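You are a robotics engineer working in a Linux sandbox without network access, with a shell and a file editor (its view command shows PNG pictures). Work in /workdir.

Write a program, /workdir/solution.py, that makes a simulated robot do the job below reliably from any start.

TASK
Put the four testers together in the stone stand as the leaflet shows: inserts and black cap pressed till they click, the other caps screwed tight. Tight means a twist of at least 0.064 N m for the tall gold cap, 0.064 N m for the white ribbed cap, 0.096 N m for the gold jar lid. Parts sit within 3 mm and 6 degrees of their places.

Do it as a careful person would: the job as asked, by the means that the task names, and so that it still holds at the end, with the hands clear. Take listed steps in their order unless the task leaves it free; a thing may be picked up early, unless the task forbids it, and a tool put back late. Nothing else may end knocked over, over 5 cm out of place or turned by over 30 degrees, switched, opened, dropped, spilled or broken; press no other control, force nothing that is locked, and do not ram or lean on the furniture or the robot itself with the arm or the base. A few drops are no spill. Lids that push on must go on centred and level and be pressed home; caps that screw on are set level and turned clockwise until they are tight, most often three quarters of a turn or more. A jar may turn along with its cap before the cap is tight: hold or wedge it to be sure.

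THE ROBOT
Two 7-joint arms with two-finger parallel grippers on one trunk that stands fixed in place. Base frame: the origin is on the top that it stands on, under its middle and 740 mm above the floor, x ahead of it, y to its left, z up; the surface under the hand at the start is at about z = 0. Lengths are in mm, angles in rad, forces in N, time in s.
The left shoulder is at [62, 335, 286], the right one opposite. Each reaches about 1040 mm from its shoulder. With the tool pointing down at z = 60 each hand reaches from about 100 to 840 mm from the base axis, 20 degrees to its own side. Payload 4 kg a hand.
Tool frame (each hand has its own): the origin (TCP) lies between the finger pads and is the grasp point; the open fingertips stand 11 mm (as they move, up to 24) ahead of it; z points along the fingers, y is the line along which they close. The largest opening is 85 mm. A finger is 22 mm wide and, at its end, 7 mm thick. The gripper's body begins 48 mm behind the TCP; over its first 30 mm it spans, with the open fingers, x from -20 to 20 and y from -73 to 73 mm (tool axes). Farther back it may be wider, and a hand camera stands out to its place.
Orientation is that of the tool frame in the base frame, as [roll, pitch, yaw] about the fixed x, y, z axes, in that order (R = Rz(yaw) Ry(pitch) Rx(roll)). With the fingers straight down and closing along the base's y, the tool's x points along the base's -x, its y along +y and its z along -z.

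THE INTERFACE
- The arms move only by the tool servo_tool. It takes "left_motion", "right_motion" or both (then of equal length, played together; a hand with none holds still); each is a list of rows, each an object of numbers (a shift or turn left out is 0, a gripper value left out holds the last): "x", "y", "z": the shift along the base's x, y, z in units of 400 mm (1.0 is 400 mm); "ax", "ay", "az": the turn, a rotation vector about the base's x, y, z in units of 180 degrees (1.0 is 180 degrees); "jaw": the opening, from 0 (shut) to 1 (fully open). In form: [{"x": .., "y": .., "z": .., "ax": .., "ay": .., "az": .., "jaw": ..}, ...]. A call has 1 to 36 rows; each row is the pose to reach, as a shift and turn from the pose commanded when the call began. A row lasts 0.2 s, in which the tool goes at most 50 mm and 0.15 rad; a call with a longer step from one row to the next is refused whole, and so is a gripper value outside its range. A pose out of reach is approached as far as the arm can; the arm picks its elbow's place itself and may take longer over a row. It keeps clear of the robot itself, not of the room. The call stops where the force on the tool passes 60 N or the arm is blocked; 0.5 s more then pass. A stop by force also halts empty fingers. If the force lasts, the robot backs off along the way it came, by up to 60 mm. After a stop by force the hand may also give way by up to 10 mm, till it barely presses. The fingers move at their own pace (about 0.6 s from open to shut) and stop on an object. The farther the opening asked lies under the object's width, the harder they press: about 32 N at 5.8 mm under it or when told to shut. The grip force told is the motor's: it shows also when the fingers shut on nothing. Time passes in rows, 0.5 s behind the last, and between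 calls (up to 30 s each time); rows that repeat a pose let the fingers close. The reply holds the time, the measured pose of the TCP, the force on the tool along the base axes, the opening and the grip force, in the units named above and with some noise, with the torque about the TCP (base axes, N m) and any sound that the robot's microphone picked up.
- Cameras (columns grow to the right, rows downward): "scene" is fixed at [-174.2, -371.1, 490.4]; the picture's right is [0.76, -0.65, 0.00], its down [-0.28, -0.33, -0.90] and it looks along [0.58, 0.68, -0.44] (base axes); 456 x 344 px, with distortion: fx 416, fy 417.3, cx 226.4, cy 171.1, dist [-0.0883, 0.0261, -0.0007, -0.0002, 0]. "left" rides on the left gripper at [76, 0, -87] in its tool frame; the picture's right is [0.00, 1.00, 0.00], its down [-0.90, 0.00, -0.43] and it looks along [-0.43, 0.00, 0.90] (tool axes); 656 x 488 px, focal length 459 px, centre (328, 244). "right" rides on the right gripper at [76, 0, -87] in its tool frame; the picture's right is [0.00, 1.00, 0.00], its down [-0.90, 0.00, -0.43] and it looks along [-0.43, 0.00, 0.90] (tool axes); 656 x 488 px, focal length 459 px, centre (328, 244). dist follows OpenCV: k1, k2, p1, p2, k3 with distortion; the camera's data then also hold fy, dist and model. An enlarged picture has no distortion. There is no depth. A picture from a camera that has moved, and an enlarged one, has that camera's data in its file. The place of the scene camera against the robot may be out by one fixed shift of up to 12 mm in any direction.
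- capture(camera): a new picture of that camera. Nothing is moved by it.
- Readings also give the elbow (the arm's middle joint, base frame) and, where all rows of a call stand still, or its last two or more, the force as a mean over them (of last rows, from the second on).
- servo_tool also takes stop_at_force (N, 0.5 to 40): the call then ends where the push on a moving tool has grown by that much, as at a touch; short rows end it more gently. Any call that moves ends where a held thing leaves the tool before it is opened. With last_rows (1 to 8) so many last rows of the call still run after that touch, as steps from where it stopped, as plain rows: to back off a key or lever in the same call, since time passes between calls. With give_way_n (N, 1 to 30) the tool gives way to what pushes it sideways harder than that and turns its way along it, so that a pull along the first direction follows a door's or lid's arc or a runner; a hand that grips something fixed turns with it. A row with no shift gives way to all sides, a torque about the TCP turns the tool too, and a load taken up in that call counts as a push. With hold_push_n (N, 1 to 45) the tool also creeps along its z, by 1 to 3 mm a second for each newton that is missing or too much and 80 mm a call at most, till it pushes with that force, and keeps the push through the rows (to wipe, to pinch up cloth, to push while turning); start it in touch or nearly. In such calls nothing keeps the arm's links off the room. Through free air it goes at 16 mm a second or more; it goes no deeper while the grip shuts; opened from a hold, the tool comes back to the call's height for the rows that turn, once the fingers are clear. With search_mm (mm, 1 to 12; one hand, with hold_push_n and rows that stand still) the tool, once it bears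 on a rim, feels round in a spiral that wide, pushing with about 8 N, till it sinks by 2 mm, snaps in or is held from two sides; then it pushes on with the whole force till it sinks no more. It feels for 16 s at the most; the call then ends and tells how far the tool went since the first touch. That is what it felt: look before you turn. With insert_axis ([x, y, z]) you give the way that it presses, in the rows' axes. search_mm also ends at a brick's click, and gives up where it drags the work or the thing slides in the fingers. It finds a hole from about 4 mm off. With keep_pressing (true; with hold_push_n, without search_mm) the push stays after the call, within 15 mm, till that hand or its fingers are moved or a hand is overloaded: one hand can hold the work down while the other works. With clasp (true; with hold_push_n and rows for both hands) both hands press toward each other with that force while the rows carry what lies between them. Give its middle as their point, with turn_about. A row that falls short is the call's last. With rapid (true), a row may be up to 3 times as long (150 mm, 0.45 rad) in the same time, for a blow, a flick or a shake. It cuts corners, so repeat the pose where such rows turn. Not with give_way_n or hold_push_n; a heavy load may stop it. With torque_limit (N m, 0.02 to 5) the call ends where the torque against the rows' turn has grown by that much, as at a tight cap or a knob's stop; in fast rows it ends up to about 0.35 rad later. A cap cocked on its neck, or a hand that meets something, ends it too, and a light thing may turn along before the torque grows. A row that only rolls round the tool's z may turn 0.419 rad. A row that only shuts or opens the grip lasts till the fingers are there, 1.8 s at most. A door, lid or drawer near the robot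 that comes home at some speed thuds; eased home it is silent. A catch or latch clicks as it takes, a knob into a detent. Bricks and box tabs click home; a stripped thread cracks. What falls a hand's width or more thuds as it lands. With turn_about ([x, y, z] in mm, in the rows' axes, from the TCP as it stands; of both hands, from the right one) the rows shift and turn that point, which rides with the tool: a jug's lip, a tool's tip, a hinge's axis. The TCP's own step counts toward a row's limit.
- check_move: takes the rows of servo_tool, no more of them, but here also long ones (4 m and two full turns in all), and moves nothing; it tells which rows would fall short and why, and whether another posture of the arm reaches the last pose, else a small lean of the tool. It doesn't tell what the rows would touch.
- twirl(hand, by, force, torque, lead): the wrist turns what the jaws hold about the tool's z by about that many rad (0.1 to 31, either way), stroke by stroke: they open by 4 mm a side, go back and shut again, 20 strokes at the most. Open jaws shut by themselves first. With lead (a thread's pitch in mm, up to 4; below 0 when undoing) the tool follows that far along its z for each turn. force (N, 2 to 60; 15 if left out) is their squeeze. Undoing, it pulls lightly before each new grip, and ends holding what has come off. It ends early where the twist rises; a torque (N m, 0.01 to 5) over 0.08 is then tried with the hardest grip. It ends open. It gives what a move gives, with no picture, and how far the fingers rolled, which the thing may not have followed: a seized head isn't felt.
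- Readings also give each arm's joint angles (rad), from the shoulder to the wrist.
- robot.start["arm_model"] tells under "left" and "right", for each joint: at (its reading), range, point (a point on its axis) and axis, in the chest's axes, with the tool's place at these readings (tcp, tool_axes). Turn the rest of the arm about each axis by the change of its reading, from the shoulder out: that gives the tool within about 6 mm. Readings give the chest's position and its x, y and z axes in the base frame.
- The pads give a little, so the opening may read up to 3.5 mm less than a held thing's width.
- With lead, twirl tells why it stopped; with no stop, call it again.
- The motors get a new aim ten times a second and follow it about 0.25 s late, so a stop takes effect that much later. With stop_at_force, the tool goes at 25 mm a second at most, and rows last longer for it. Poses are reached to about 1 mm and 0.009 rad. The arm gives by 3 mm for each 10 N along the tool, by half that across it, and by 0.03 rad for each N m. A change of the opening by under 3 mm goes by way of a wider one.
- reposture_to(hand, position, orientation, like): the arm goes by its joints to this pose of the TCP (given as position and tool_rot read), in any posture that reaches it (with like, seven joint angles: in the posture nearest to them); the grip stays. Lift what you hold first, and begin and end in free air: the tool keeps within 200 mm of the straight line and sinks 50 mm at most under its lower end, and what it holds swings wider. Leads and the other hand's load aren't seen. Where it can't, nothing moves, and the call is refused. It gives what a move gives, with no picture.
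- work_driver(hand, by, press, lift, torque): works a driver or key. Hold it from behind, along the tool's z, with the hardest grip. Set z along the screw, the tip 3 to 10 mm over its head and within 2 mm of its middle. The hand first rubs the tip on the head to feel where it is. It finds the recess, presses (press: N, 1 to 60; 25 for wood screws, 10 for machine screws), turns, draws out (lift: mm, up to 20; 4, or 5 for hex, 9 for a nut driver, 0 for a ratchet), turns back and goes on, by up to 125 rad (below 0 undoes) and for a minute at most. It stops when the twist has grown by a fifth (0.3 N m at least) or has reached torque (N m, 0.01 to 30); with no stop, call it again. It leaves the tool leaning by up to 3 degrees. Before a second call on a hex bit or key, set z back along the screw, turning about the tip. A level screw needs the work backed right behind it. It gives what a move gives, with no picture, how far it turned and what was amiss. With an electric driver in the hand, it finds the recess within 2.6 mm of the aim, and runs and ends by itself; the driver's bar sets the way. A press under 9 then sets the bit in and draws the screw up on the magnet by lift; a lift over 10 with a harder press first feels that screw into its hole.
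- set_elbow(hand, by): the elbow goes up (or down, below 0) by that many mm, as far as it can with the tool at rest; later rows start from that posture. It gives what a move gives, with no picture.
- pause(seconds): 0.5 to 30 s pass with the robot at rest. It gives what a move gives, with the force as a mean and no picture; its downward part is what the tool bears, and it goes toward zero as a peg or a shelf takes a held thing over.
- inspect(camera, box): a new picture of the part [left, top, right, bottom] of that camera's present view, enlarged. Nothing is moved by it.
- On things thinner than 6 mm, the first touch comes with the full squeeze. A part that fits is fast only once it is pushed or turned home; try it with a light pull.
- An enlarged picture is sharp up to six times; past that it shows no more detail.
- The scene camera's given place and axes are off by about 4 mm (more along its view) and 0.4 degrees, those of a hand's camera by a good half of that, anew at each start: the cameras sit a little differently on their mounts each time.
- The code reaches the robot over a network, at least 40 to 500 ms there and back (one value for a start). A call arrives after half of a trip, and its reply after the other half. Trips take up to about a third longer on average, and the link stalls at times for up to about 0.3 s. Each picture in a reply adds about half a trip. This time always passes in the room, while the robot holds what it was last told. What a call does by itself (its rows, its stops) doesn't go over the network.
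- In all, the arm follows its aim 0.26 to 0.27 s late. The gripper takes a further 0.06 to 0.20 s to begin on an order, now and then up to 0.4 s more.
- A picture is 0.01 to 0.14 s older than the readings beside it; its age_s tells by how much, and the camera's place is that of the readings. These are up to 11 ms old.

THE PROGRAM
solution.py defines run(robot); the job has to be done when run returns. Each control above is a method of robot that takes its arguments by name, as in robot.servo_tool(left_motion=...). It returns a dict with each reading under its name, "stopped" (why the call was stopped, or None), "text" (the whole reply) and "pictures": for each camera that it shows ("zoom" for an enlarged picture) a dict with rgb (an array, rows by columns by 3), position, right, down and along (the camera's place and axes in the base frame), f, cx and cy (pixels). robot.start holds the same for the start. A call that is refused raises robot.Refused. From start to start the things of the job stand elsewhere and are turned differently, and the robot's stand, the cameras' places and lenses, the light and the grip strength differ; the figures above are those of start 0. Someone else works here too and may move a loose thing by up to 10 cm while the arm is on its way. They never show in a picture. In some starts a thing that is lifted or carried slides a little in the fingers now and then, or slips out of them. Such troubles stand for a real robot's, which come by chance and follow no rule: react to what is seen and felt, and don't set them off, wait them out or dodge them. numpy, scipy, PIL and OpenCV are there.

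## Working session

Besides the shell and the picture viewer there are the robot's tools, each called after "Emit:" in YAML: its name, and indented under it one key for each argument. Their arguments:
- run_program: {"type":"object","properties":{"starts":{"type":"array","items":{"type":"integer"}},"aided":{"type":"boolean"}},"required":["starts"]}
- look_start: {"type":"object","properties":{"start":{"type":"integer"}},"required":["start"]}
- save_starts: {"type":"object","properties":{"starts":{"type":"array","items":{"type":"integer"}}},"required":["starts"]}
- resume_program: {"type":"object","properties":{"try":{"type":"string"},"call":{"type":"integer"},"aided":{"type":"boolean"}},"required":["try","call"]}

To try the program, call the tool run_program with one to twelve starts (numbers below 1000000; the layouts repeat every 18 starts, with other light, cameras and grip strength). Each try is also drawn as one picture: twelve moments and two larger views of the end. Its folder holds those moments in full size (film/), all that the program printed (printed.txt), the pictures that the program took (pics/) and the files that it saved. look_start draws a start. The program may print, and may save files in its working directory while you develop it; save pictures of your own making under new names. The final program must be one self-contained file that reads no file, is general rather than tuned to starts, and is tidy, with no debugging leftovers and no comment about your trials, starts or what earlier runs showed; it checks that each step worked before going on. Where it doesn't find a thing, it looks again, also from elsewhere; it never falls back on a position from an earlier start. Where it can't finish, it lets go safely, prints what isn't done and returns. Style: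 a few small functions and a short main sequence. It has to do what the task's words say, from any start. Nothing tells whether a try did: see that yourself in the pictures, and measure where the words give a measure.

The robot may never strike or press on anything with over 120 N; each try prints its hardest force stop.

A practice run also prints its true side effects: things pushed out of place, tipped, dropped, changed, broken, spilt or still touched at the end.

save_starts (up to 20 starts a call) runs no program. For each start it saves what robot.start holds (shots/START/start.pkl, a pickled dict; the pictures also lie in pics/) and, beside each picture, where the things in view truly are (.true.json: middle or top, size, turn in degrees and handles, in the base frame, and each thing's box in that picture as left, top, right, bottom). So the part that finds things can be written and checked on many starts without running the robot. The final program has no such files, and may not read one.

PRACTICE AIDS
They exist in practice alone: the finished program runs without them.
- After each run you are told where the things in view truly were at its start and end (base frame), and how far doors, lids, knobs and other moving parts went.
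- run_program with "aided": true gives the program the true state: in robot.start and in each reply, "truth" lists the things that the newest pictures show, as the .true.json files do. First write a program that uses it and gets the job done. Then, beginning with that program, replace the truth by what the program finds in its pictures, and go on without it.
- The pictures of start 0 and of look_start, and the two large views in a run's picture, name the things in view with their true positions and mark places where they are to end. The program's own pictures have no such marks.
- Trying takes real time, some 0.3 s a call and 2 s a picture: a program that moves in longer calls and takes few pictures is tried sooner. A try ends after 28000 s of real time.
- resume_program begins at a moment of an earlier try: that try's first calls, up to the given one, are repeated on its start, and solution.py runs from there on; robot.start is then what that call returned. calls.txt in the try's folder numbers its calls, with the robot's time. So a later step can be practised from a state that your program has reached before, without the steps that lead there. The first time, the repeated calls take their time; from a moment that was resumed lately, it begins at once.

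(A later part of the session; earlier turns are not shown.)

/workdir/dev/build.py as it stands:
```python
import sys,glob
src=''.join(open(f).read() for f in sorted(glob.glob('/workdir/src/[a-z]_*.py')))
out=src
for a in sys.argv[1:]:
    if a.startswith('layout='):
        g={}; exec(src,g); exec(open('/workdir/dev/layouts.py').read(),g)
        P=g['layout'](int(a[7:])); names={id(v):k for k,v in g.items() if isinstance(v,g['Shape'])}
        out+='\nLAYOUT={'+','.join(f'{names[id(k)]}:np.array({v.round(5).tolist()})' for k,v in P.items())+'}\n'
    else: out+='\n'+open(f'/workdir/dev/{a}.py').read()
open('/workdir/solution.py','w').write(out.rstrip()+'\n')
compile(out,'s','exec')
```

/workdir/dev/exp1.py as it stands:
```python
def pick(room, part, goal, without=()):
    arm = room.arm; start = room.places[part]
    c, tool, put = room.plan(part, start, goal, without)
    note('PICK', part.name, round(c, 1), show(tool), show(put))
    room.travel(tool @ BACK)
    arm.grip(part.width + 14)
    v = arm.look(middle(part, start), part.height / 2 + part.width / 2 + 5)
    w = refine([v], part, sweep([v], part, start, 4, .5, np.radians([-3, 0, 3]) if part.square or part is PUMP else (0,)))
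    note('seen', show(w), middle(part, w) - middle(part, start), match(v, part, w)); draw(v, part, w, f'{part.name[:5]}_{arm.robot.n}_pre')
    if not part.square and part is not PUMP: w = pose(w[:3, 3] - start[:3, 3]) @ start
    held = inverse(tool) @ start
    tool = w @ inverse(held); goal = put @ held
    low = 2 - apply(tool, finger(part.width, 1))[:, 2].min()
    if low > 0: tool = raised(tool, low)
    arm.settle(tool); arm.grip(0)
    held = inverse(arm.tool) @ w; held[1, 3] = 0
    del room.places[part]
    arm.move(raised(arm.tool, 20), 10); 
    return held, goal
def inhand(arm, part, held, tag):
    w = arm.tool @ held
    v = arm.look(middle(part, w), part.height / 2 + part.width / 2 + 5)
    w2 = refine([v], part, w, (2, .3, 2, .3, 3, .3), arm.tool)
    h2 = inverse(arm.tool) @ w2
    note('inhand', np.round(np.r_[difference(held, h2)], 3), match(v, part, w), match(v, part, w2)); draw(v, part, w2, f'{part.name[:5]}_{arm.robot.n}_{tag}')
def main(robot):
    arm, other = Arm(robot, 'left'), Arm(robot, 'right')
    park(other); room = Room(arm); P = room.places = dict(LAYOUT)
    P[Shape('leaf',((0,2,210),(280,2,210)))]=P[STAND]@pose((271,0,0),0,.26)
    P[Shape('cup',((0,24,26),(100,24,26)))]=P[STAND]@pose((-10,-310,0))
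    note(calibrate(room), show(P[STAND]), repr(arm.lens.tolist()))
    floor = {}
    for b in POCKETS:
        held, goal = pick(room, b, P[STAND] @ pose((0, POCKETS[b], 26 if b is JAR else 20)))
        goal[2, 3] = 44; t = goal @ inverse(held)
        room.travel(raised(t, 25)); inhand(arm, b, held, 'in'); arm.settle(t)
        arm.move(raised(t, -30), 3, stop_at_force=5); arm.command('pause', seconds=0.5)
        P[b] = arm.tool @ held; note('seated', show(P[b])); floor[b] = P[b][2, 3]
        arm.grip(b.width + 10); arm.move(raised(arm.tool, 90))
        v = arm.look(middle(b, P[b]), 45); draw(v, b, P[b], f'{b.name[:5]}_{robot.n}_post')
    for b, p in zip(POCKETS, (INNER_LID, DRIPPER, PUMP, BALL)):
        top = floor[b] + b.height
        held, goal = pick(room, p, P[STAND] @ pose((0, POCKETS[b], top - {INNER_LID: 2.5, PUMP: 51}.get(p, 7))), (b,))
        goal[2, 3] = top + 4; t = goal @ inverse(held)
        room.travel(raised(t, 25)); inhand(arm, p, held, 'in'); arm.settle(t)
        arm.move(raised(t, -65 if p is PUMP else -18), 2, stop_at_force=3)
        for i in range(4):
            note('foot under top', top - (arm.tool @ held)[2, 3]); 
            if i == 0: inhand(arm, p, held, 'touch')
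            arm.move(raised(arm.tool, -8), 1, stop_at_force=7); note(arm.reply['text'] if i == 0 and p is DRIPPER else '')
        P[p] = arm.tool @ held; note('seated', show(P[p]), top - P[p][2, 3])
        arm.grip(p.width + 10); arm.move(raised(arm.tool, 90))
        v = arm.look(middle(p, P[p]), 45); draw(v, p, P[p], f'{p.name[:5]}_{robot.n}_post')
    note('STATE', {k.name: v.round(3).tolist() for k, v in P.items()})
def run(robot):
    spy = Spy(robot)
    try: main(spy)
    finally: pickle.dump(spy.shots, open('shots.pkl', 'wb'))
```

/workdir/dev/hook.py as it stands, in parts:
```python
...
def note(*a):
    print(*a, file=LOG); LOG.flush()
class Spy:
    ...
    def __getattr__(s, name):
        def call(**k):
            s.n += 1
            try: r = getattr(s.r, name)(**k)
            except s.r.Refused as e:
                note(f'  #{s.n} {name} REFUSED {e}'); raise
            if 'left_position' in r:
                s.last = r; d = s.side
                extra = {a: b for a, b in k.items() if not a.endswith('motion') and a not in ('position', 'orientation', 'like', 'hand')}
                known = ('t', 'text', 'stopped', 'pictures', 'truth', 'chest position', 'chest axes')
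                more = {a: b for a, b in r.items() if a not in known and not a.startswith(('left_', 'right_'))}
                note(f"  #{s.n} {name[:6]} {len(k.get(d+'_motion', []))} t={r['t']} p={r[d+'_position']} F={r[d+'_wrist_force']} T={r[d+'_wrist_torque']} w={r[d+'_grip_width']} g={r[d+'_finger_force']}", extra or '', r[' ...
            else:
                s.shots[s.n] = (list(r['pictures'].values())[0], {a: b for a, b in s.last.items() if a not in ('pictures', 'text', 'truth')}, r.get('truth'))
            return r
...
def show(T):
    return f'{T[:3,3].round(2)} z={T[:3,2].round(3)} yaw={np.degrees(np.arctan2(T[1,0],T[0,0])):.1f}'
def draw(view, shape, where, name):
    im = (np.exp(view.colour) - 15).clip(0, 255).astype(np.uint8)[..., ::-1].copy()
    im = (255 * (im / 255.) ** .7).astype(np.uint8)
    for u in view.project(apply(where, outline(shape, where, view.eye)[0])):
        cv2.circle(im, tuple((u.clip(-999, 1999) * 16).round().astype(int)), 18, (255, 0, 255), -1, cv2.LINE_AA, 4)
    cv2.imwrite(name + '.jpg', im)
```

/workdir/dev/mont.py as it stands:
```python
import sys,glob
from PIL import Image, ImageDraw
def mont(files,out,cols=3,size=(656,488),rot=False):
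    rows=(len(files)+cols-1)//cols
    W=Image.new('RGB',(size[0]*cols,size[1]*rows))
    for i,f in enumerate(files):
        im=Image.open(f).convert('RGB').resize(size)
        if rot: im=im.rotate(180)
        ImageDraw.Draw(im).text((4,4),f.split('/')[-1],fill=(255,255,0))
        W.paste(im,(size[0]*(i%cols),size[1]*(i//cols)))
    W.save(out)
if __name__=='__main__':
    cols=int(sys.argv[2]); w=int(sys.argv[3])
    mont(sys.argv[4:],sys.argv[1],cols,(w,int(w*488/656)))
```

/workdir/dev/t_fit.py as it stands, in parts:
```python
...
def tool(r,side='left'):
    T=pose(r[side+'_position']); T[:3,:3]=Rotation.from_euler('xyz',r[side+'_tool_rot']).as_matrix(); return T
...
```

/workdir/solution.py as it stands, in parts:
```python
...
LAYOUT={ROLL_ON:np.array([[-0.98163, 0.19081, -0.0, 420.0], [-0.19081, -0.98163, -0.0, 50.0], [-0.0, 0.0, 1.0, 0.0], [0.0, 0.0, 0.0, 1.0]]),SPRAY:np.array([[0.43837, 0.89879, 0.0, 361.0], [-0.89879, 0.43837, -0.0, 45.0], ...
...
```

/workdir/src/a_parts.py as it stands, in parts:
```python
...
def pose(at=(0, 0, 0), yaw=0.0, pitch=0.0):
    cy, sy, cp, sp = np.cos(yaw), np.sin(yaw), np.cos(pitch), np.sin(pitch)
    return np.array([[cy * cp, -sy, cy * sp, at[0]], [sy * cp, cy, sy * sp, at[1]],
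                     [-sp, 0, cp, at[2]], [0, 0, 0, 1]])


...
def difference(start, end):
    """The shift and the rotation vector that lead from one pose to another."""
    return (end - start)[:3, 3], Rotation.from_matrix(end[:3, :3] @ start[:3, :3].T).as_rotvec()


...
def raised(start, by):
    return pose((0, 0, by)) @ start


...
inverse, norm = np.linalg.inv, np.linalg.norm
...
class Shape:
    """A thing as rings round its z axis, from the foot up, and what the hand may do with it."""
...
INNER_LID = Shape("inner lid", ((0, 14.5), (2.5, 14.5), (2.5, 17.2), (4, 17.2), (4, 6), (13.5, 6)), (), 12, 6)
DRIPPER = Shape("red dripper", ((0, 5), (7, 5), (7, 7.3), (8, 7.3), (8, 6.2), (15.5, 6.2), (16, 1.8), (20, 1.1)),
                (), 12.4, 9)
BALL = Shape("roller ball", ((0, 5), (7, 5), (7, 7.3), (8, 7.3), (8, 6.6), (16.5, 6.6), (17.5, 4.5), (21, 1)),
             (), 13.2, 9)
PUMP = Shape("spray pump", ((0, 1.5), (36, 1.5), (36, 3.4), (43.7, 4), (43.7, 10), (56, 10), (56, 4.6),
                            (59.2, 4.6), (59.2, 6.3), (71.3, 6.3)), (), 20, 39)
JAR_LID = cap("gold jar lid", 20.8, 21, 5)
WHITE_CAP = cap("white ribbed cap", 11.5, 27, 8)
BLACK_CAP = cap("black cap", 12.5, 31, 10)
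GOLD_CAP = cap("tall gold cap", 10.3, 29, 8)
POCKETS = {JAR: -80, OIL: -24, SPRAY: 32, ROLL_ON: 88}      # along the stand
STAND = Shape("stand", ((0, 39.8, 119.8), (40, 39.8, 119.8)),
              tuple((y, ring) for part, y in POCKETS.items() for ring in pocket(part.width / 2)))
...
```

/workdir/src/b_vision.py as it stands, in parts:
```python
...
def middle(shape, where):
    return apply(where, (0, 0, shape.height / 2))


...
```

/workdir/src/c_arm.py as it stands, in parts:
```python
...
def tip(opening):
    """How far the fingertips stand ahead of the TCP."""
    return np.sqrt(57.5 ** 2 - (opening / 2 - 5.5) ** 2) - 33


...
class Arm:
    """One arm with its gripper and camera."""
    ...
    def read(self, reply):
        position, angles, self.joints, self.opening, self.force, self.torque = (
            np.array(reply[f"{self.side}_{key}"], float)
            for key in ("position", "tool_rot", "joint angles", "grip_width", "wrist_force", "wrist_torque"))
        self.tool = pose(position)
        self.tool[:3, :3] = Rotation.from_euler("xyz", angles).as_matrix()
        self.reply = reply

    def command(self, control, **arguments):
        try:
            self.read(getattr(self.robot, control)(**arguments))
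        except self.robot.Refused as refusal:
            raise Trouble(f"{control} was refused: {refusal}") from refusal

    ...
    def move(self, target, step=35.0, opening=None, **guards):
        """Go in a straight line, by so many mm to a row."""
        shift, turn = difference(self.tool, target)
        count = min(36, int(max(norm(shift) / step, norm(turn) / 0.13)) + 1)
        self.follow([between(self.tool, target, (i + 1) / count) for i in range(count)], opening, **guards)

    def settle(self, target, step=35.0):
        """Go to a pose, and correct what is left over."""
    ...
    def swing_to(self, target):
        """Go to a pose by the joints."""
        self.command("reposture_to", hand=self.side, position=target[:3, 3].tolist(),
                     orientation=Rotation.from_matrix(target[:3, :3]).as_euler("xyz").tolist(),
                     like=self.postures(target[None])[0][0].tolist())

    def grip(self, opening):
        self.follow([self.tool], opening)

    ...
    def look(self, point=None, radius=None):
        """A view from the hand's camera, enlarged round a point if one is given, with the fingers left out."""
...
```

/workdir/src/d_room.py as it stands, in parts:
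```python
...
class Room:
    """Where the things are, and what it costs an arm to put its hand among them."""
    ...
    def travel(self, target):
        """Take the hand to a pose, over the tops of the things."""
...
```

```bash
cd /workdir; grep -v '^STATE' runs/008_start12/log.txt | grep -v 'repost' | cut -c1-230 | awk '/stop_at|pause|^[^ ]/' | head -120
```

```text
(array([ 2.02, -1.93,  2.52,  0.03,  0.17,  0.  , -0.1 , -0.17, -0.17]), np.float64(0.1256814926351056), 14) [275.77 130.18   0.  ] z=[0. 0. 1.] yaw=-0.2 [[0.0013581675516555116, -0.9030793279439705, -0.4294716321495146, 76.356786
PICK cream jar 2.0 [103.63 110.95  39.68] z=[-0.04  0.13 -0.99] yaw=-73.0 [277.63  50.18  65.68] z=[-0.14  0.   -0.99] yaw=-0.2
seen [103.06 113.31   0.  ] z=[-0.  0.  1.] yaw=-73.1 [0.06 0.31 0.  ] 0.6322706323492073
inhand [-1.01  0.13  1.22  0.   -0.01  0.  ] 0.3298528171225532 0.5734183598189891
  #41 servo_ 11 t=90.1 p=[277.2, 49.7, 64.8] F=[-0.4, 0.8, 0.6] T=[0.07, -0.01, 0.0] w=41.9 g=34.1 {'stop_at_force': 5} stopped in row 10 (left hand): the force on the tool changed by as much as was asked; the commanded pose now l
  #42 pause 0 t=91.4 p=[277.2, 49.6, 64.8] F=[0.1, 0.7, 0.7] T=[0.04, 0.01, -0.01] w=41.9 g=33.7 {'seconds': 0.5}  
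seated [275.23  49.82  24.1 ] z=[0. 0. 1.] yaw=0.1
PICK oil bottle 2.2 [481.09 409.05  46.01] z=[-0.07 -0.12 -0.99] yaw=62.0 [275.68 103.86  66.01] z=[ 0.    0.14 -0.99] yaw=-90.2
seen [480.04 406.71   0.  ] z=[-0. -0.  1.] yaw=-29.5 [ 0.04 -0.29  0.  ] 0.6751741597469245
inhand [-0.14  0.04 -2.6   0.   -0.06  0.  ] 0.1514168190226441 0.35812066932651204
  #63 servo_ 11 t=121.8 p=[275.4, 103.9, 78.2] F=[-0.8, 0.1, 1.1] T=[-0.02, 0.04, -0.01] w=29.9 g=33.7 {'stop_at_force': 5} stopped in row 6 (left hand): the force on the tool changed by as much as was asked; the commanded pose no
  #64 pause 0 t=123.0 p=[275.4, 103.9, 78.2] F=[-0.4, -0.3, -0.6] T=[0.0, -0.01, 0.04] w=29.9 g=34.1 {'seconds': 0.5}  
seated [275.42 106.38  32.19] z=[-0.  0.  1.] yaw=180.0
PICK spray bottle 0.9 [363.13  46.04  55.31] z=[-0.12 -0.06 -0.99] yaw=26.0 [275.88 159.82  75.31] z=[ 0.    0.14 -0.99] yaw=-90.2
seen [360.25  44.48   0.  ] z=[-0. -0.  1.] yaw=-66.9 [-0.75 -0.52  0.  ] 0.6506143948328823
inhand [-0.22  0.36  0.63 -0.    0.    0.  ] 0.39095053378956146 0.4292648506969358
  #85 servo_ 11 t=156.8 p=[276.6, 161.3, 79.3] F=[-0.1, 1.0, 1.0] T=[-0.01, 0.0, 0.02] w=25.9 g=34.1 {'stop_at_force': 5} stopped in row 9 (left hand): the force on the tool changed by as much as was asked; the commanded pose now 
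  #86 pause 0 t=158.0 p=[276.6, 161.3, 79.3] F=[0.0, 1.0, 1.2] T=[0.03, 0.0, 0.01] w=25.9 g=33.5 {'seconds': 0.5}  
seated [276.52 163.21  24.  ] z=[0. 0. 1.] yaw=179.8
PICK roll-on bottle 1.0 [420.46  47.65  53.53] z=[-0.03  0.14 -0.99] yaw=-79.0 [276.07 215.78  73.53] z=[ 0.    0.14 -0.99] yaw=-90.2
seen [420.08  51.01   0.  ] z=[0. 0. 1.] yaw=-165.3 [0.08 1.01 0.  ] 0.7549553062953259
inhand [-0.38 -0.08  0.01 -0.   -0.01  0.  ] 0.29008987793860896 0.27438797155438915
  #107 servo_ 10 t=184.2 p=[275.3, 217.3, 94.5] F=[1.7, 2.7, 0.0] T=[0.09, -0.02, 0.01] w=22.0 g=33.7 {'stop_at_force': 5} stopped in row 3 (left hand): the force on the tool changed by as much as was asked; the commanded pose now
  #108 pause 0 t=185.4 p=[275.0, 217.0, 94.7] F=[2.3, 4.2, 1.1] T=[0.18, -0.13, 0.05] w=22.0 g=33.7 {'seconds': 0.5}  
seated [275.41 219.04  41.41] z=[-0. -0.  1.] yaw=179.7
PICK inner lid 1.1 [431.  -97.   30.5] z=[-0.  0. -1.] yaw=-50.0 [275.49  50.18  89.1 ] z=[ 0.  0. -1.] yaw=-90.2
seen [431.21 -96.12  -0.  ] z=[-0.  0.  1.] yaw=85.0 [ 0.21  0.88 -0.  ] 0.8455018580599174
inhand [-0.32  0.05 -0.13  0.   -0.02  0.  ] 0.15574952440565534 0.2991423851331259
  #127 servo_ 9 t=211.6 p=[275.7, 50.4, 88.1] F=[-0.5, -0.1, 0.4] T=[0.0, -0.01, 0.0] w=11.6 g=34.3 {'stop_at_force': 3} stopped in row 5 (left hand): the force on the tool changed by as much as was asked; the commanded pose now l
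foot under top 2.7018702745801306
inhand [ 0.31 -0.02 -1.02 -0.   -0.01 -0.  ] 0.11166043097192506 0.3035268030435132
  #129 servo_ 9 t=213.9 p=[275.2, 50.1, 88.0] F=[-0.3, 0.4, 2.1] T=[0.03, 0.0, -0.02] w=11.6 g=33.7 {'stop_at_force': 7} stopped in row 5 (left hand): the force on the tool changed by as much as was asked; the commanded pose now l
foot under top 2.801870274580125
  #130 servo_ 9 t=215.8 p=[275.5, 50.0, 88.0] F=[-1.4, 0.0, 1.2] T=[0.05, 0.03, -0.01] w=11.6 g=34.0 {'stop_at_force': 7} stopped in row 5 (left hand): the force on the tool changed by as much as was asked; the commanded pose now 
foot under top 2.801870274580125
  #131 servo_ 9 t=217.6 p=[275.6, 50.1, 88.0] F=[-0.6, -0.6, 0.4] T=[0.01, -0.01, -0.01] w=11.6 g=33.9 {'stop_at_force': 7} stopped in row 5 (left hand): the force on the tool changed by as much as was asked; the commanded pose no
foot under top 2.801870274580125
  #132 servo_ 9 t=219.4 p=[275.8, 50.0, 88.0] F=[-0.5, 0.4, 1.4] T=[-0.01, -0.01, -0.02] w=11.6 g=33.8 {'stop_at_force': 7} stopped in row 5 (left hand): the force on the tool changed by as much as was asked; the commanded pose no
seated [275.9   49.59  58.3 ] z=[0. 0. 1.] yaw=44.6 2.801870274580125
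PICK red dripper 2.1 [401.  117.   76.5] z=[ 0.  0. -1.] yaw=-90.0 [275.69 106.18 109.69] z=[ 0.  0. -1.] yaw=-90.2
seen [400.9  117.23  43.  ] z=[0. 0. 1.] yaw=-90.0 [-0.1   0.23 -0.  ] 0.8100131511580488
inhand [-0.05 -0.19  0.34 -0.    0.01 -0.  ] 0.27198044885265277 0.4030408074017908
  #153 servo_ 10 t=245.9 p=[276.2, 106.0, 103.1] F=[-0.4, 1.1, 2.6] T=[0.01, 0.0, -0.01] w=12.3 g=34.1 {'stop_at_force': 3}  {"left joints allow a turn about the tool's z of": [3.665, -5.236]}
foot under top 13.490092373948244
inhand [ 0.03 -0.12  0.54 -0.    0.02 -0.  ] 0.33296233648550233 0.3589663236151352
  #155 servo_ 9 t=248.5 p=[276.3, 106.4, 102.2] F=[0.4, 0.8, 2.1] T=[0.0, -0.07, -0.02] w=11.8 g=34.1 {'stop_at_force': 7} stopped in row 6 (left hand): the force on the tool changed by as much as was asked; the commanded pose now
t: 248.5
left_position: [276.3, 106.4, 102.2]
left_tool_rot: [-3.136, 0.0, -1.578]
left_wrist_force: [0.4, 0.8, 2.1]
left_wrist_torque: [0.0, -0.07, -0.02]
left_grip_width: 11.8
left_finger_force: 34.1
left_joint angles: [0.773, 0.358, -0.035, 2.238, 0.03, 0.545, 0.745]
left_elbow: [167.5, 232.3, 681.2]
right_position: [249.8, -679.9, 349.9]
right_tool_rot: [3.138, -0.002, 2.098]
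right_wrist_force: [0.1, -0.3, -0.6]
right_wrist_torque: [-0.01, 0.01, 0.01]
right_grip_width: 85.3
right_finger_force: 0.0
right_joint angles: [-0.864, 0.206, 0.272, 1.492, -0.058, 1.452, -3.047]
right_elbow: [111.3, -399.1, 695.9]
left joints allow a turn about the tool's z of: [3.665, -5.236]
chest position: [0.0, -0.2, 285.7]
chest axes: [[1.0, 0.0, 0.0], [0.0, 1.0, 0.0], [0.0, 0.0, 1.0]]
heard: snap
stopped in row 6 (left hand): the force on the tool changed by as much as was asked; the commanded pose now lies on the row's line, as far along as the tool got
foot under top 14.38913834221691
  #156 servo_ 9 t=250.1 p=[276.4, 106.5, 102.2] F=[0.6, -0.7, 1.1] T=[-0.04, -0.06, 0.0] w=11.8 g=33.7 {'stop_at_force': 7} stopped in row 4 (left hand): the force on the tool changed by as much as was asked; the commanded pose no
foot under top 14.389445132885825
  #157 servo_ 9 t=251.8 p=[276.3, 106.4, 102.2] F=[0.9, -1.2, 1.2] T=[0.01, -0.04, 0.0] w=11.8 g=34.0 {'stop_at_force': 7} stopped in row 5 (left hand): the force on the tool changed by as much as was asked; the commanded pose now
foot under top 14.389445132885825
  #158 servo_ 9 t=253.4 p=[276.4, 106.4, 102.2] F=[-0.1, -0.2, 0.3] T=[-0.01, -0.08, 0.0] w=11.8 g=33.3 {'stop_at_force': 7} stopped in row 4 (left hand): the force on the tool changed by as much as was asked; the commanded pose n
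seated [276.52 106.13  68.8 ] z=[-0.  0.  1.] yaw=-90.5 14.389445132885825
PICK spray pump 7.5 [364.32 -18.28  26.98] z=[-0.48 -0.52 -0.71] yaw=-133.0 [275.84 149.93 103.97] z=[ 0.    0.71 -0.71] yaw=-90.2
seen [320.95 -65.1   10.  ] z=[0.68 0.73 0.  ] yaw=47.1 [ 0.23  0.01 -0.  ] 0.5153377500251937
inhand [-0.47  0.78  0.58 -0.   -0.02  0.  ] 0.135699352790341 0.3694620161794972
  #178 servo_ 33 t=287.4 p=[275.4, 150.0, 157.0] F=[-0.2, -0.6, 0.4] T=[0.01, 0.02, 0.01] w=19.7 g=33.7 {'stop_at_force': 3} stopped in row 4 (left hand): the force on the tool changed by as much as was asked; the commanded pose n
foot under top -1.0818410552464286
inhand [ 0.47  0.7   0.1  -0.    0.01  0.  ] 0.13068521106510397 0.4045086367622789
  #180 servo_ 9 t=289.6 p=[275.5, 149.8, 156.2] F=[0.3, 0.4, 0.0] T=[-0.03, 0.03, 0.01] w=19.7 g=34.0 {'stop_at_force': 7} stopped in row 5 (left hand): the force on the tool changed by as much as was asked; the commanded pose now
foot under top -0.19649084182114507
  #181 servo_ 9 t=292.2 p=[275.5, 149.9, 148.5] F=[0.1, -0.1, 0.0] T=[0.01, -0.02, -0.03] w=19.7 g=33.6 {'stop_at_force': 7}  {"left joints allow a turn about the tool's z of": [3.665, -4.363]}
foot under top 7.503509158178844
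  #182 servo_ 9 t=294.8 p=[274.7, 149.9, 140.7] F=[0.3, 0.0, -0.2] T=[-0.03, -0.01, -0.01] w=19.7 g=33.6 {'stop_at_force': 7}  {"left joints allow a turn about the tool's z of": [3.665, -4.363]}
foot under top 15.303509158178855
  #183 servo_ 9 t=297.4 p=[274.9, 150.4, 132.8] F=[-0.5, 0.3, -0.3] T=[-0.03, 0.0, -0.03] w=19.7 g=33.5 {'stop_at_force': 7}  {"left joints allow a turn about the tool's z of": [3.665, -4.363]}
seated [275.61 167.55  67.79] z=[-0.  0.  1.] yaw=89.7 23.204718338943096
PICK roller ball 2.1 [401.   213.    76.49] z=[-0. -0. -1.] yaw=30.0 [276.08 218.18 130.9 ] z=[-0. -0. -1.] yaw=89.8
seen [401.09 213.05  43.  ] z=[ 0. -0.  1.] yaw=-90.0 [ 0.09  0.05 -0.  ] 0.8028903402977308
inhand [-0.79  0.05  0.47  0.    0.01 -0.  ] 0.18645146204568397 0.459255441936894
  #203 servo_ 9 t=327.9 p=[277.1, 218.7, 123.8] F=[-0.2, 0.4, -0.3] T=[-0.01, -0.01, -0.02] w=13.0 g=34.2 {'stop_at_force': 3}  {"left joints allow a turn about the tool's z of": [6.283, -2.793]}
foot under top 14.308039629159921
inhand [ 0.67 -0.03 -0.17 -0.    0.04  0.  ] 0.19406788811553377 0.23804501128276814
  #205 servo_ 9 t=331.0 p=[276.8, 218.2, 115.5] F=[0.7, 0.5, -0.5] T=[-0.02, -0.04, -0.01] w=13.0 g=33.8 {'stop_at_force': 7}  {"left joints allow a turn about the tool's z of": [6.283, -2.793]}
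foot under top 22.60803962915992
  #206 servo_ 9 t=333.2 p=[276.5, 218.2, 113.9] F=[0.0, -0.1, 1.1] T=[-0.03, 0.0, -0.02] w=13.0 g=33.5 {'stop_at_force': 7} stopped in row 7 (left hand): the force on the tool changed by as much as was asked; the commanded pose no
foot under top 24.208039629159913
  #207 servo_ 9 t=334.9 p=[276.5, 218.1, 113.9] F=[-0.7, 0.7, 0.5] T=[0.02, -0.01, 0.05] w=13.0 g=33.9 {'stop_at_force': 7} stopped in row 4 (left hand): the force on the tool changed by as much as was asked; the commanded pose no
foot under top 24.208039629159913
  #208 servo_ 9 t=336.4 p=[276.7, 218.3, 113.9] F=[0.3, 0.7, 0.3] T=[-0.01, 0.08, -0.01] w=13.0 g=34.2 {'stop_at_force': 7} stopped in row 4 (left hand): the force on the tool changed by as much as was asked; the commanded pose no
seated [276.76 217.77  80.2 ] z=[ 0. -0.  1.] yaw=-30.0 24.208039629159913
```

```bash
cd /workdir; python3 dev/mont.py tmp/a.png 7 280 $(ls runs/008_start12/*.jpg | sort -t_ -k3 -n)
```

```text
Traceback (most recent call last):
  File "/workdir/dev/mont.py", line 14, in <module>
    mont(sys.argv[4:],sys.argv[1],cols,(w,int(w*488/656)))
    ~~~~^^^^^^^^^^^^^^^^^^^^^^^^^^^^^^^^^^^^^^^^^^^^^^^^^^
  File "/workdir/dev/mont.py", line 7, in mont
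    im=Image.open(f).convert('RGB').resize(size)
       ~~~~~~~~~~^^^
FileNotFoundError: [Errno 2] No such file or directory: 'runs/008_start12/oil'
```

View /workdir/tmp/a.png

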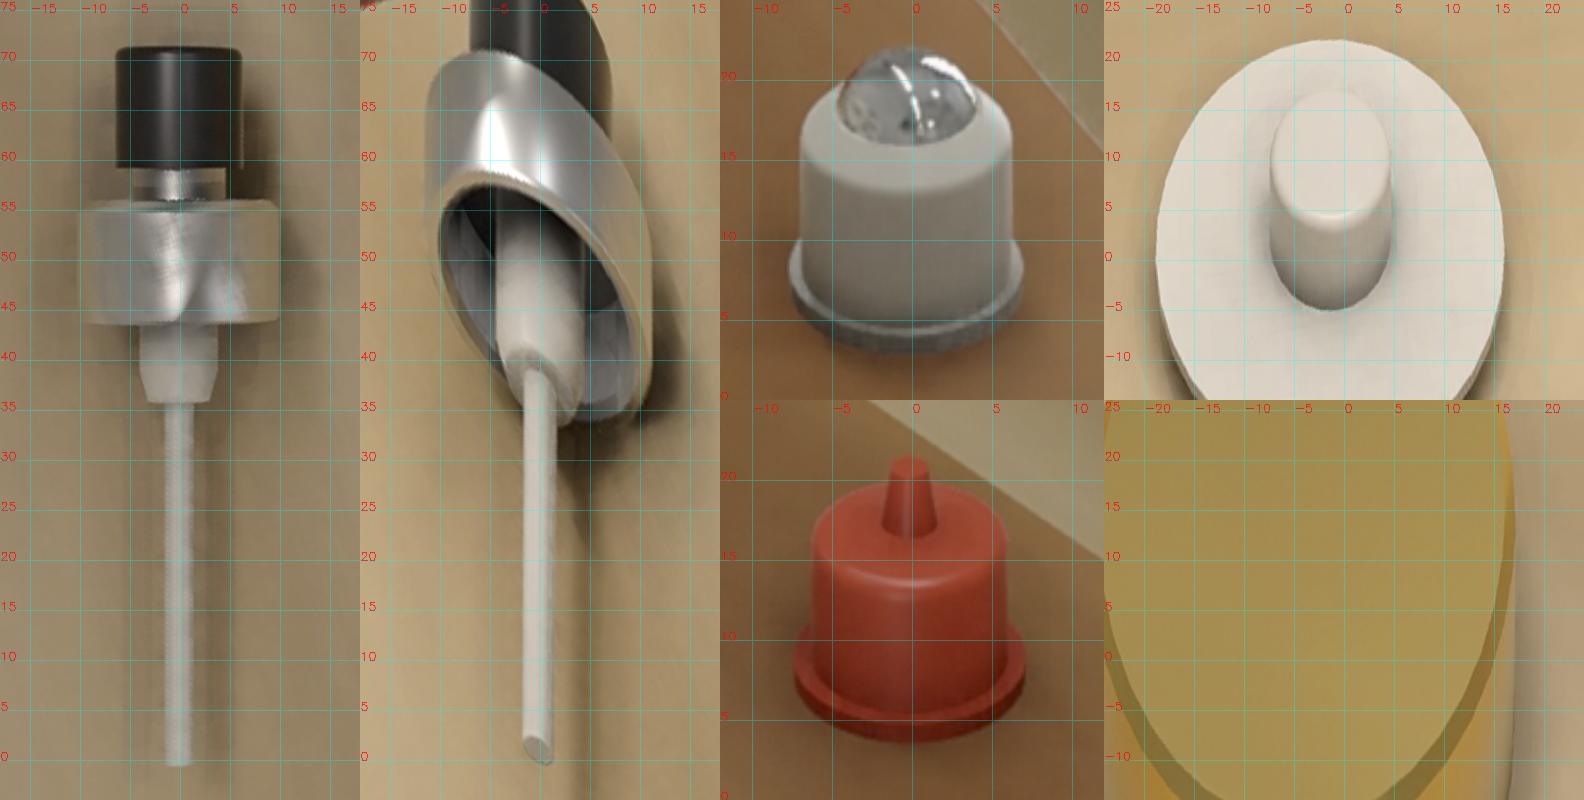

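```bash
cd /workdir; cat > dev/mont.py <<'E'
import sys,glob,re
from PIL import Image, ImageDraw
def mont(files,out,cols=3,size=(656,488)):
    rows=(len(files)+cols-1)//cols
    W=Image.new('RGB',(size[0]*cols,size[1]*rows))
    for i,f in enumerate(files):
        im=Image.open(f).convert('RGB').resize(size,Image.LANCZOS)
        ImageDraw.Draw(im).text((4,4),f.split('/')[-1],fill=(255,255,0))
        W.paste(im,(size[0]*(i%cols),size[1]*(i//cols)))
    W.save(out)
if __name__=='__main__':
    cols=int(sys.argv[2]); w=int(sys.argv[3])
    files=[f for a in sys.argv[4:] for f in sorted(glob.glob(a),key=lambda f:[int(x) for x in re.findall(r'\d+',f)])]
    mont(files,sys.argv[1],cols,(w,int(w*488/656)))
E
python3 dev/mont.py tmp/a.png 6 330 'runs/008_start12/*.jpg'
```

```text
(no output)
```

View /workdir/tmp/a.png

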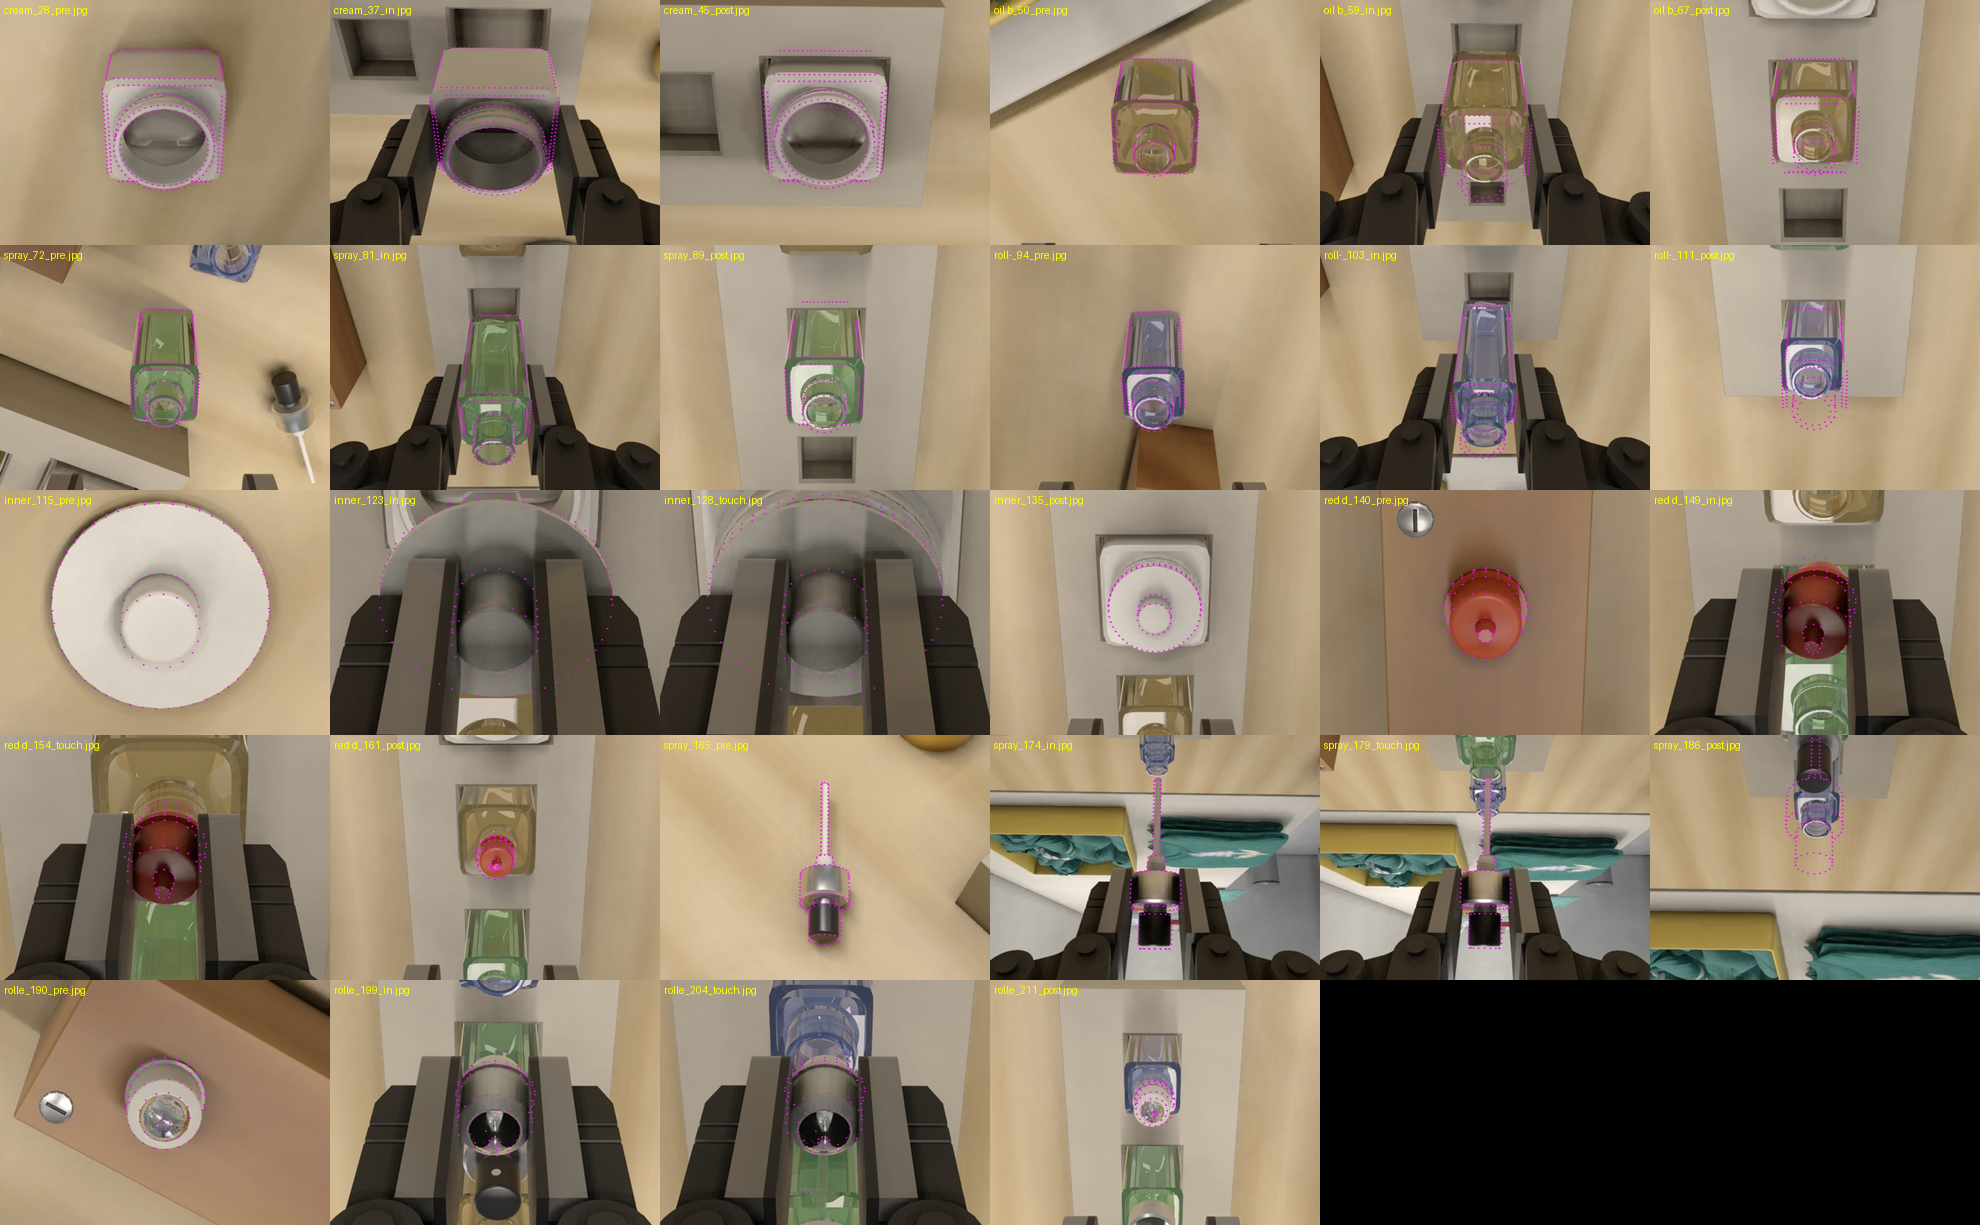

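```bash
cd /workdir; sed -n '150,158p;208,214p' runs/008_start12/calls.txt | cut -c1-220; grep -c . runs/008_start12/calls.txt; grep -i 'heard' runs/008_start12/calls.txt | cut -c1-200; ls runs/008_start12 | grep -v jpg; head -1 runs/008_start12/log.txt | cut -c1-100; grep -m1 '^(array' runs/008_start12/log.txt | sed 's/.*yaw=-0.2 //' > tmp/lens12.txt; sed -n '2,30p' runs/008_start12/log.txt | cut -c1-120
```

```text
150 241.1 s servo_tool
151 242.1 s servo_tool
152 243.1 s servo_tool
153 245.9 s servo_tool
154 246.2 s inspect
155 248.5 s servo_tool
156 250.1 s servo_tool
157 251.8 s servo_tool
158 253.4 s servo_tool
208 336.4 s servo_tool
209 337.6 s servo_tool
210 339.0 s servo_tool
211 339.2 s inspect
211
calls.txt
film
film.png
log.txt
pics
printed.txt
shots.pkl
solution.py
  #1 servo_ 0 t=1.1 p=[492.3, 390.7, 252.4] F=[-0.1, 0.1, -0.1] T=[-0.04, 0.01, -0.01] w=84.9 g=0.0 
  #2 repost 0 t=17.5 p=[492.3, 390.7, 252.4] F=[-0.2, -0.5, -1.3] T=[-0.02, -0.01, 0.0] w=84.9 g=0.2   
  #3 repost 0 t=23.9 p=[275.5, 133.7, 189.9] F=[-1.0, 0.2, -0.2] T=[0.02, -0.01, -0.02] w=84.9 g=0.2   
  #8 repost 0 t=31.3 p=[275.9, 134.4, 189.6] F=[0.0, 0.1, 0.9] T=[0.01, -0.01, 0.01] w=84.9 g=0.2   
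  #9 servo_ 3 t=32.7 p=[276.3, 133.6, 109.5] F=[-0.5, 0.4, 0.0] T=[-0.01, 0.0, -0.01] w=84.9 g=0.1   {"left joints allow
  #13 servo_ 3 t=35.5 p=[275.1, 133.9, 190.0] F=[-0.3, 0.3, 0.1] T=[0.0, 0.04, -0.01] w=84.9 g=0.1   {"left joints allow
  #14 repost 0 t=50.0 p=[275.9, 134.3, 189.5] F=[0.0, -0.1, -0.1] T=[0.02, -0.02, -0.03] w=84.9 g=0.0   
  #19 repost 0 t=57.4 p=[275.4, 133.6, 189.8] F=[0.4, 0.3, -1.1] T=[-0.02, -0.01, 0.01] w=84.9 g=0.1   
  #20 servo_ 3 t=58.8 p=[277.2, 134.6, 110.3] F=[-0.1, -0.1, -0.1] T=[0.02, 0.01, 0.01] w=84.9 g=0.0   {"left joints all
(array([ 2.02, -1.93,  2.52,  0.03,  0.17,  0.  , -0.1 , -0.17, -0.17]), np.float64(0.1256814926351056), 14) [275.77 130
PICK cream jar 2.0 [103.63 110.95  39.68] z=[-0.04  0.13 -0.99] yaw=-73.0 [277.63  50.18  65.68] z=[-0.14  0.   -0.99] y
  #24 servo_ 3 t=63.8 p=[276.4, 135.3, 191.7] F=[-0.9, -0.9, -0.6] T=[-0.02, 0.03, 0.02] w=84.9 g=0.0   {"left joints al
  #25 repost 0 t=67.2 p=[107.5, 98.2, 189.9] F=[-0.2, 0.2, 0.3] T=[0.01, -0.05, -0.01] w=84.9 g=0.0   
  #26 servo_ 2 t=68.4 p=[108.9, 97.2, 134.1] F=[1.2, 0.0, -0.4] T=[0.01, 0.0, 0.0] w=84.9 g=0.0   {"left joints allow a 
  #27 servo_ 1 t=69.8 p=[108.9, 96.8, 134.4] F=[-0.4, -0.7, 0.1] T=[-0.01, 0.01, 0.02] w=56.2 g=0.0   {"left joints allo
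seen [103.06 113.31   0.  ] z=[-0.  0.  1.] yaw=-73.1 [0.06 0.31 0.  ] 0.6322706323492073
  #29 servo_ 3 t=71.9 p=[102.2, 111.9, 39.1] F=[-0.4, 0.4, -0.8] T=[-0.01, 0.01, -0.01] w=56.2 g=0.2   {"left joints all
  #30 servo_ 1 t=72.9 p=[104.5, 111.4, 39.5] F=[-0.1, 0.3, -0.5] T=[-0.04, 0.0, -0.02] w=56.2 g=0.0   {"left joints allo
  #31 servo_ 1 t=73.9 p=[103.3, 110.5, 40.6] F=[0.3, -0.2, -1.1] T=[0.0, 0.0, -0.02] w=56.2 g=0.2   {"left joints allow 
  #32 servo_ 1 t=76.2 p=[103.4, 111.4, 40.7] F=[-0.1, -0.2, 0.1] T=[-0.02, -0.03, 0.02] w=41.9 g=33.6   {"left joints al
  #33 servo_ 3 t=77.5 p=[103.4, 111.7, 61.0] F=[0.4, -0.5, 0.0] T=[0.02, 0.0, 0.02] w=41.9 g=33.9   {"left joints allow 
  #34 servo_ 4 t=79.3 p=[102.3, 112.7, 190.4] F=[-0.4, -0.4, -0.5] T=[-0.03, -0.02, -0.02] w=41.9 g=33.8   {"left joints
  #35 repost 0 t=82.2 p=[277.8, 50.0, 190.0] F=[0.1, 0.3, -0.8] T=[0.02, 0.02, -0.03] w=41.9 g=33.6   
  #36 servo_ 3 t=83.8 p=[275.6, 50.1, 107.0] F=[0.9, 0.1, -1.2] T=[0.01, 0.01, -0.01] w=41.9 g=34.0   {"left joints allo
inhand [-1.01  0.13  1.22  0.   -0.01  0.  ] 0.3298528171225532 0.5734183598189891
  #38 servo_ 1 t=85.3 p=[278.1, 50.0, 85.1] F=[0.6, -0.2, -0.9] T=[0.0, 0.0, 0.03] w=41.9 g=33.9   {"left joints allow a
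  #39 servo_ 1 t=86.3 p=[278.2, 50.0, 85.6] F=[-0.3, -0.2, -0.5] T=[0.0, 0.01, 0.03] w=41.9 g=33.8   {"left joints allow
  #40 servo_ 1 t=87.2 p=[277.1, 49.4, 85.3] F=[0.6, 0.4, -0.9] T=[-0.01, -0.02, -0.02] w=41.9 g=34.0   {"left joints all
  #41 servo_ 11 t=90.1 p=[277.2, 49.7, 64.8] F=[-0.4, 0.8, 0.6] T=[0.07, -0.01, 0.0] w=41.9 g=34.1 {'stop_at_force': 5} 
  #42 pause 0 t=91.4 p=[277.2, 49.6, 64.8] F=[0.1, 0.7, 0.7] T=[0.04, 0.01, -0.01] w=41.9 g=33.7 {'seconds': 0.5}  
```

```bash
cd /workdir; python3 - <<'E'
s=open('dev/hook.py').read()
s=s.replace("r['stopped'] or '', more or '')","(r['stopped'] or '')[:70], *[l for l in r['text'].split('\\n') if l.startswith('heard')], {a: b for a, b in more.items() if 'allow' not in a} or '')")
s=s.replace("""cv2.imwrite(name + '.jpg', im)""","""cv2.imwrite(name.replace(' ', '') + '.jpg', im)""")
s=s.replace("""{len(k.get(d+'_motion', []))}""","""{len(k.get(d+'_motion', []))}""").replace("T={r[d+'_wrist_torque']} ","Tz={r[d+'_wrist_torque'][2]} yaw={r[d+'_tool_rot'][2]} ")
open('dev/hook.py','w').write(s)
e=open('dev/exp1.py').read()
head=e[:e.index('def main')].replace("tool = w @ inverse(held); goal = put @ held","tool = w @ inverse(held); g = put @ held; g[:3, 3] = goal[:3, 3]; goal = g")
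lens=open('tmp/lens12.txt').read().strip()
open('dev/exp2.py','w').write(head+'''
def main(robot):
    arm = Arm(robot, 'left'); arm.lens = np.array('''+lens+''')
    room = Room(arm); P = room.places = dict(LAYOUT)
    P[Shape('leaf',((0,2,210),(280,2,210)))]=P[STAND]@pose((271,0,0),0,.26)
    P[Shape('cup',((0,24,26),(100,24,26)))]=P[STAND]@pose((-10,-310,0))
    P[STAND] = pose((275.9, 130.1, 0))
    for (b, y), i, z in zip(POCKETS.items(), (INNER_LID, DRIPPER, PUMP, BALL), (58.3, 68, 38.5, 80.2)):
        P[b] = P[STAND] @ pose((0, y, 24)); P[i] = P[STAND] @ pose((0, y, z))
    A = pose((400, 330, 250), pi, pi); arm.swing_to(A); aim = A[:3, 3].copy()
    def step(d, n=1, extra=0):
        rows = [dict(zip('xyz', (np.array(d) * min(1, (i + 1) / n) / 400).tolist())) for i in range(n + extra)]
        arm.command('servo_tool', left_motion=rows); aim[:] += d; print(d, n, extra, arm.tool[:3, 3] - aim, difference(A, arm.tool)[1] * 1000)
    def wait():
        arm.command('pause', seconds=1); print('pause', arm.tool[:3, 3] - aim)
    wait(); step((0,0,0)); step((0,0,0)); step((0,0,-95),3); wait(); step((0,0,0)); step((0,0,0),1,3); step((1,0,0)); step((1,0,0)); step((-1,0,0)); wait(); step((0,.3,0)); step((0,.3,0))
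    step((0,0,95),3,3); wait(); step((0,0,-95),15); wait(); step((0,0,-10),10); step((0,0,-10),10); step((0,0,-10),2); step((0,0,0)); wait()
    # pump: grip the head, tips on the collar
    t = P[PUMP] @ pose((0, 0, 56 + 3 + tip(12.6)), pi, pi)
    room.travel(raised(t, 60)); arm.grip(30); v = arm.look(middle(PUMP, P[PUMP]) + (0, 0, 20), 30); draw(v, PUMP, P[PUMP], 'pump_0'); arm.move(t); arm.grip(0)
    for f in (4, 8, 14, 22): arm.move(raised(arm.tool, -14), 1, stop_at_force=f)
    arm.grip(30); arm.move(raised(arm.tool, 60))
    for b, i, p in zip(POCKETS, (INNER_LID, DRIPPER, PUMP, BALL), (JAR_LID, WHITE_CAP, BLACK_CAP, GOLD_CAP)):
        top = 24 + b.height
        held, goal = pick(room, p, P[STAND] @ pose((0, POCKETS[b], top - 7)), (b, i))
        goal[2, 3] = P[i][2, 3] + i.height + 4; t = goal @ inverse(held)
        room.travel(raised(t, 25)); inhand(arm, p, held, 'in'); arm.settle(t)
        arm.move(raised(t, -40), 2, stop_at_force=3)
        note('foot under top', top - (arm.tool @ held)[2, 3]); inhand(arm, p, held, 'touch')
        if p is BLACK_CAP:
            for f in (6, 10, 16, 24): arm.move(raised(arm.tool, -14), 1, stop_at_force=f)
        else:
            arm.command('twirl', hand='left', by=12, force=15, torque=0.15, lead=2.5); note(arm.reply['text'].split('chest axes')[1][60:], [l for l in arm.reply['text'].split('\\n')[:2]])
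        P[p] = arm.tool @ held; note('seated', show(P[p]), top - P[p][2, 3])
        arm.grip(p.width + 10); arm.move(raised(arm.tool, 90))
        v = arm.look(middle(p, P[p]), 45); draw(v, p, P[p], f'{p.name[:5]}_{robot.n}_post')
def run(robot):
    spy = Spy(robot)
    try: main(spy)
    finally: pickle.dump(spy.shots, open('shots.pkl', 'wb'))
''')
E
python3 dev/build.py hook layout=12 exp2
```

```text
(no output)
```

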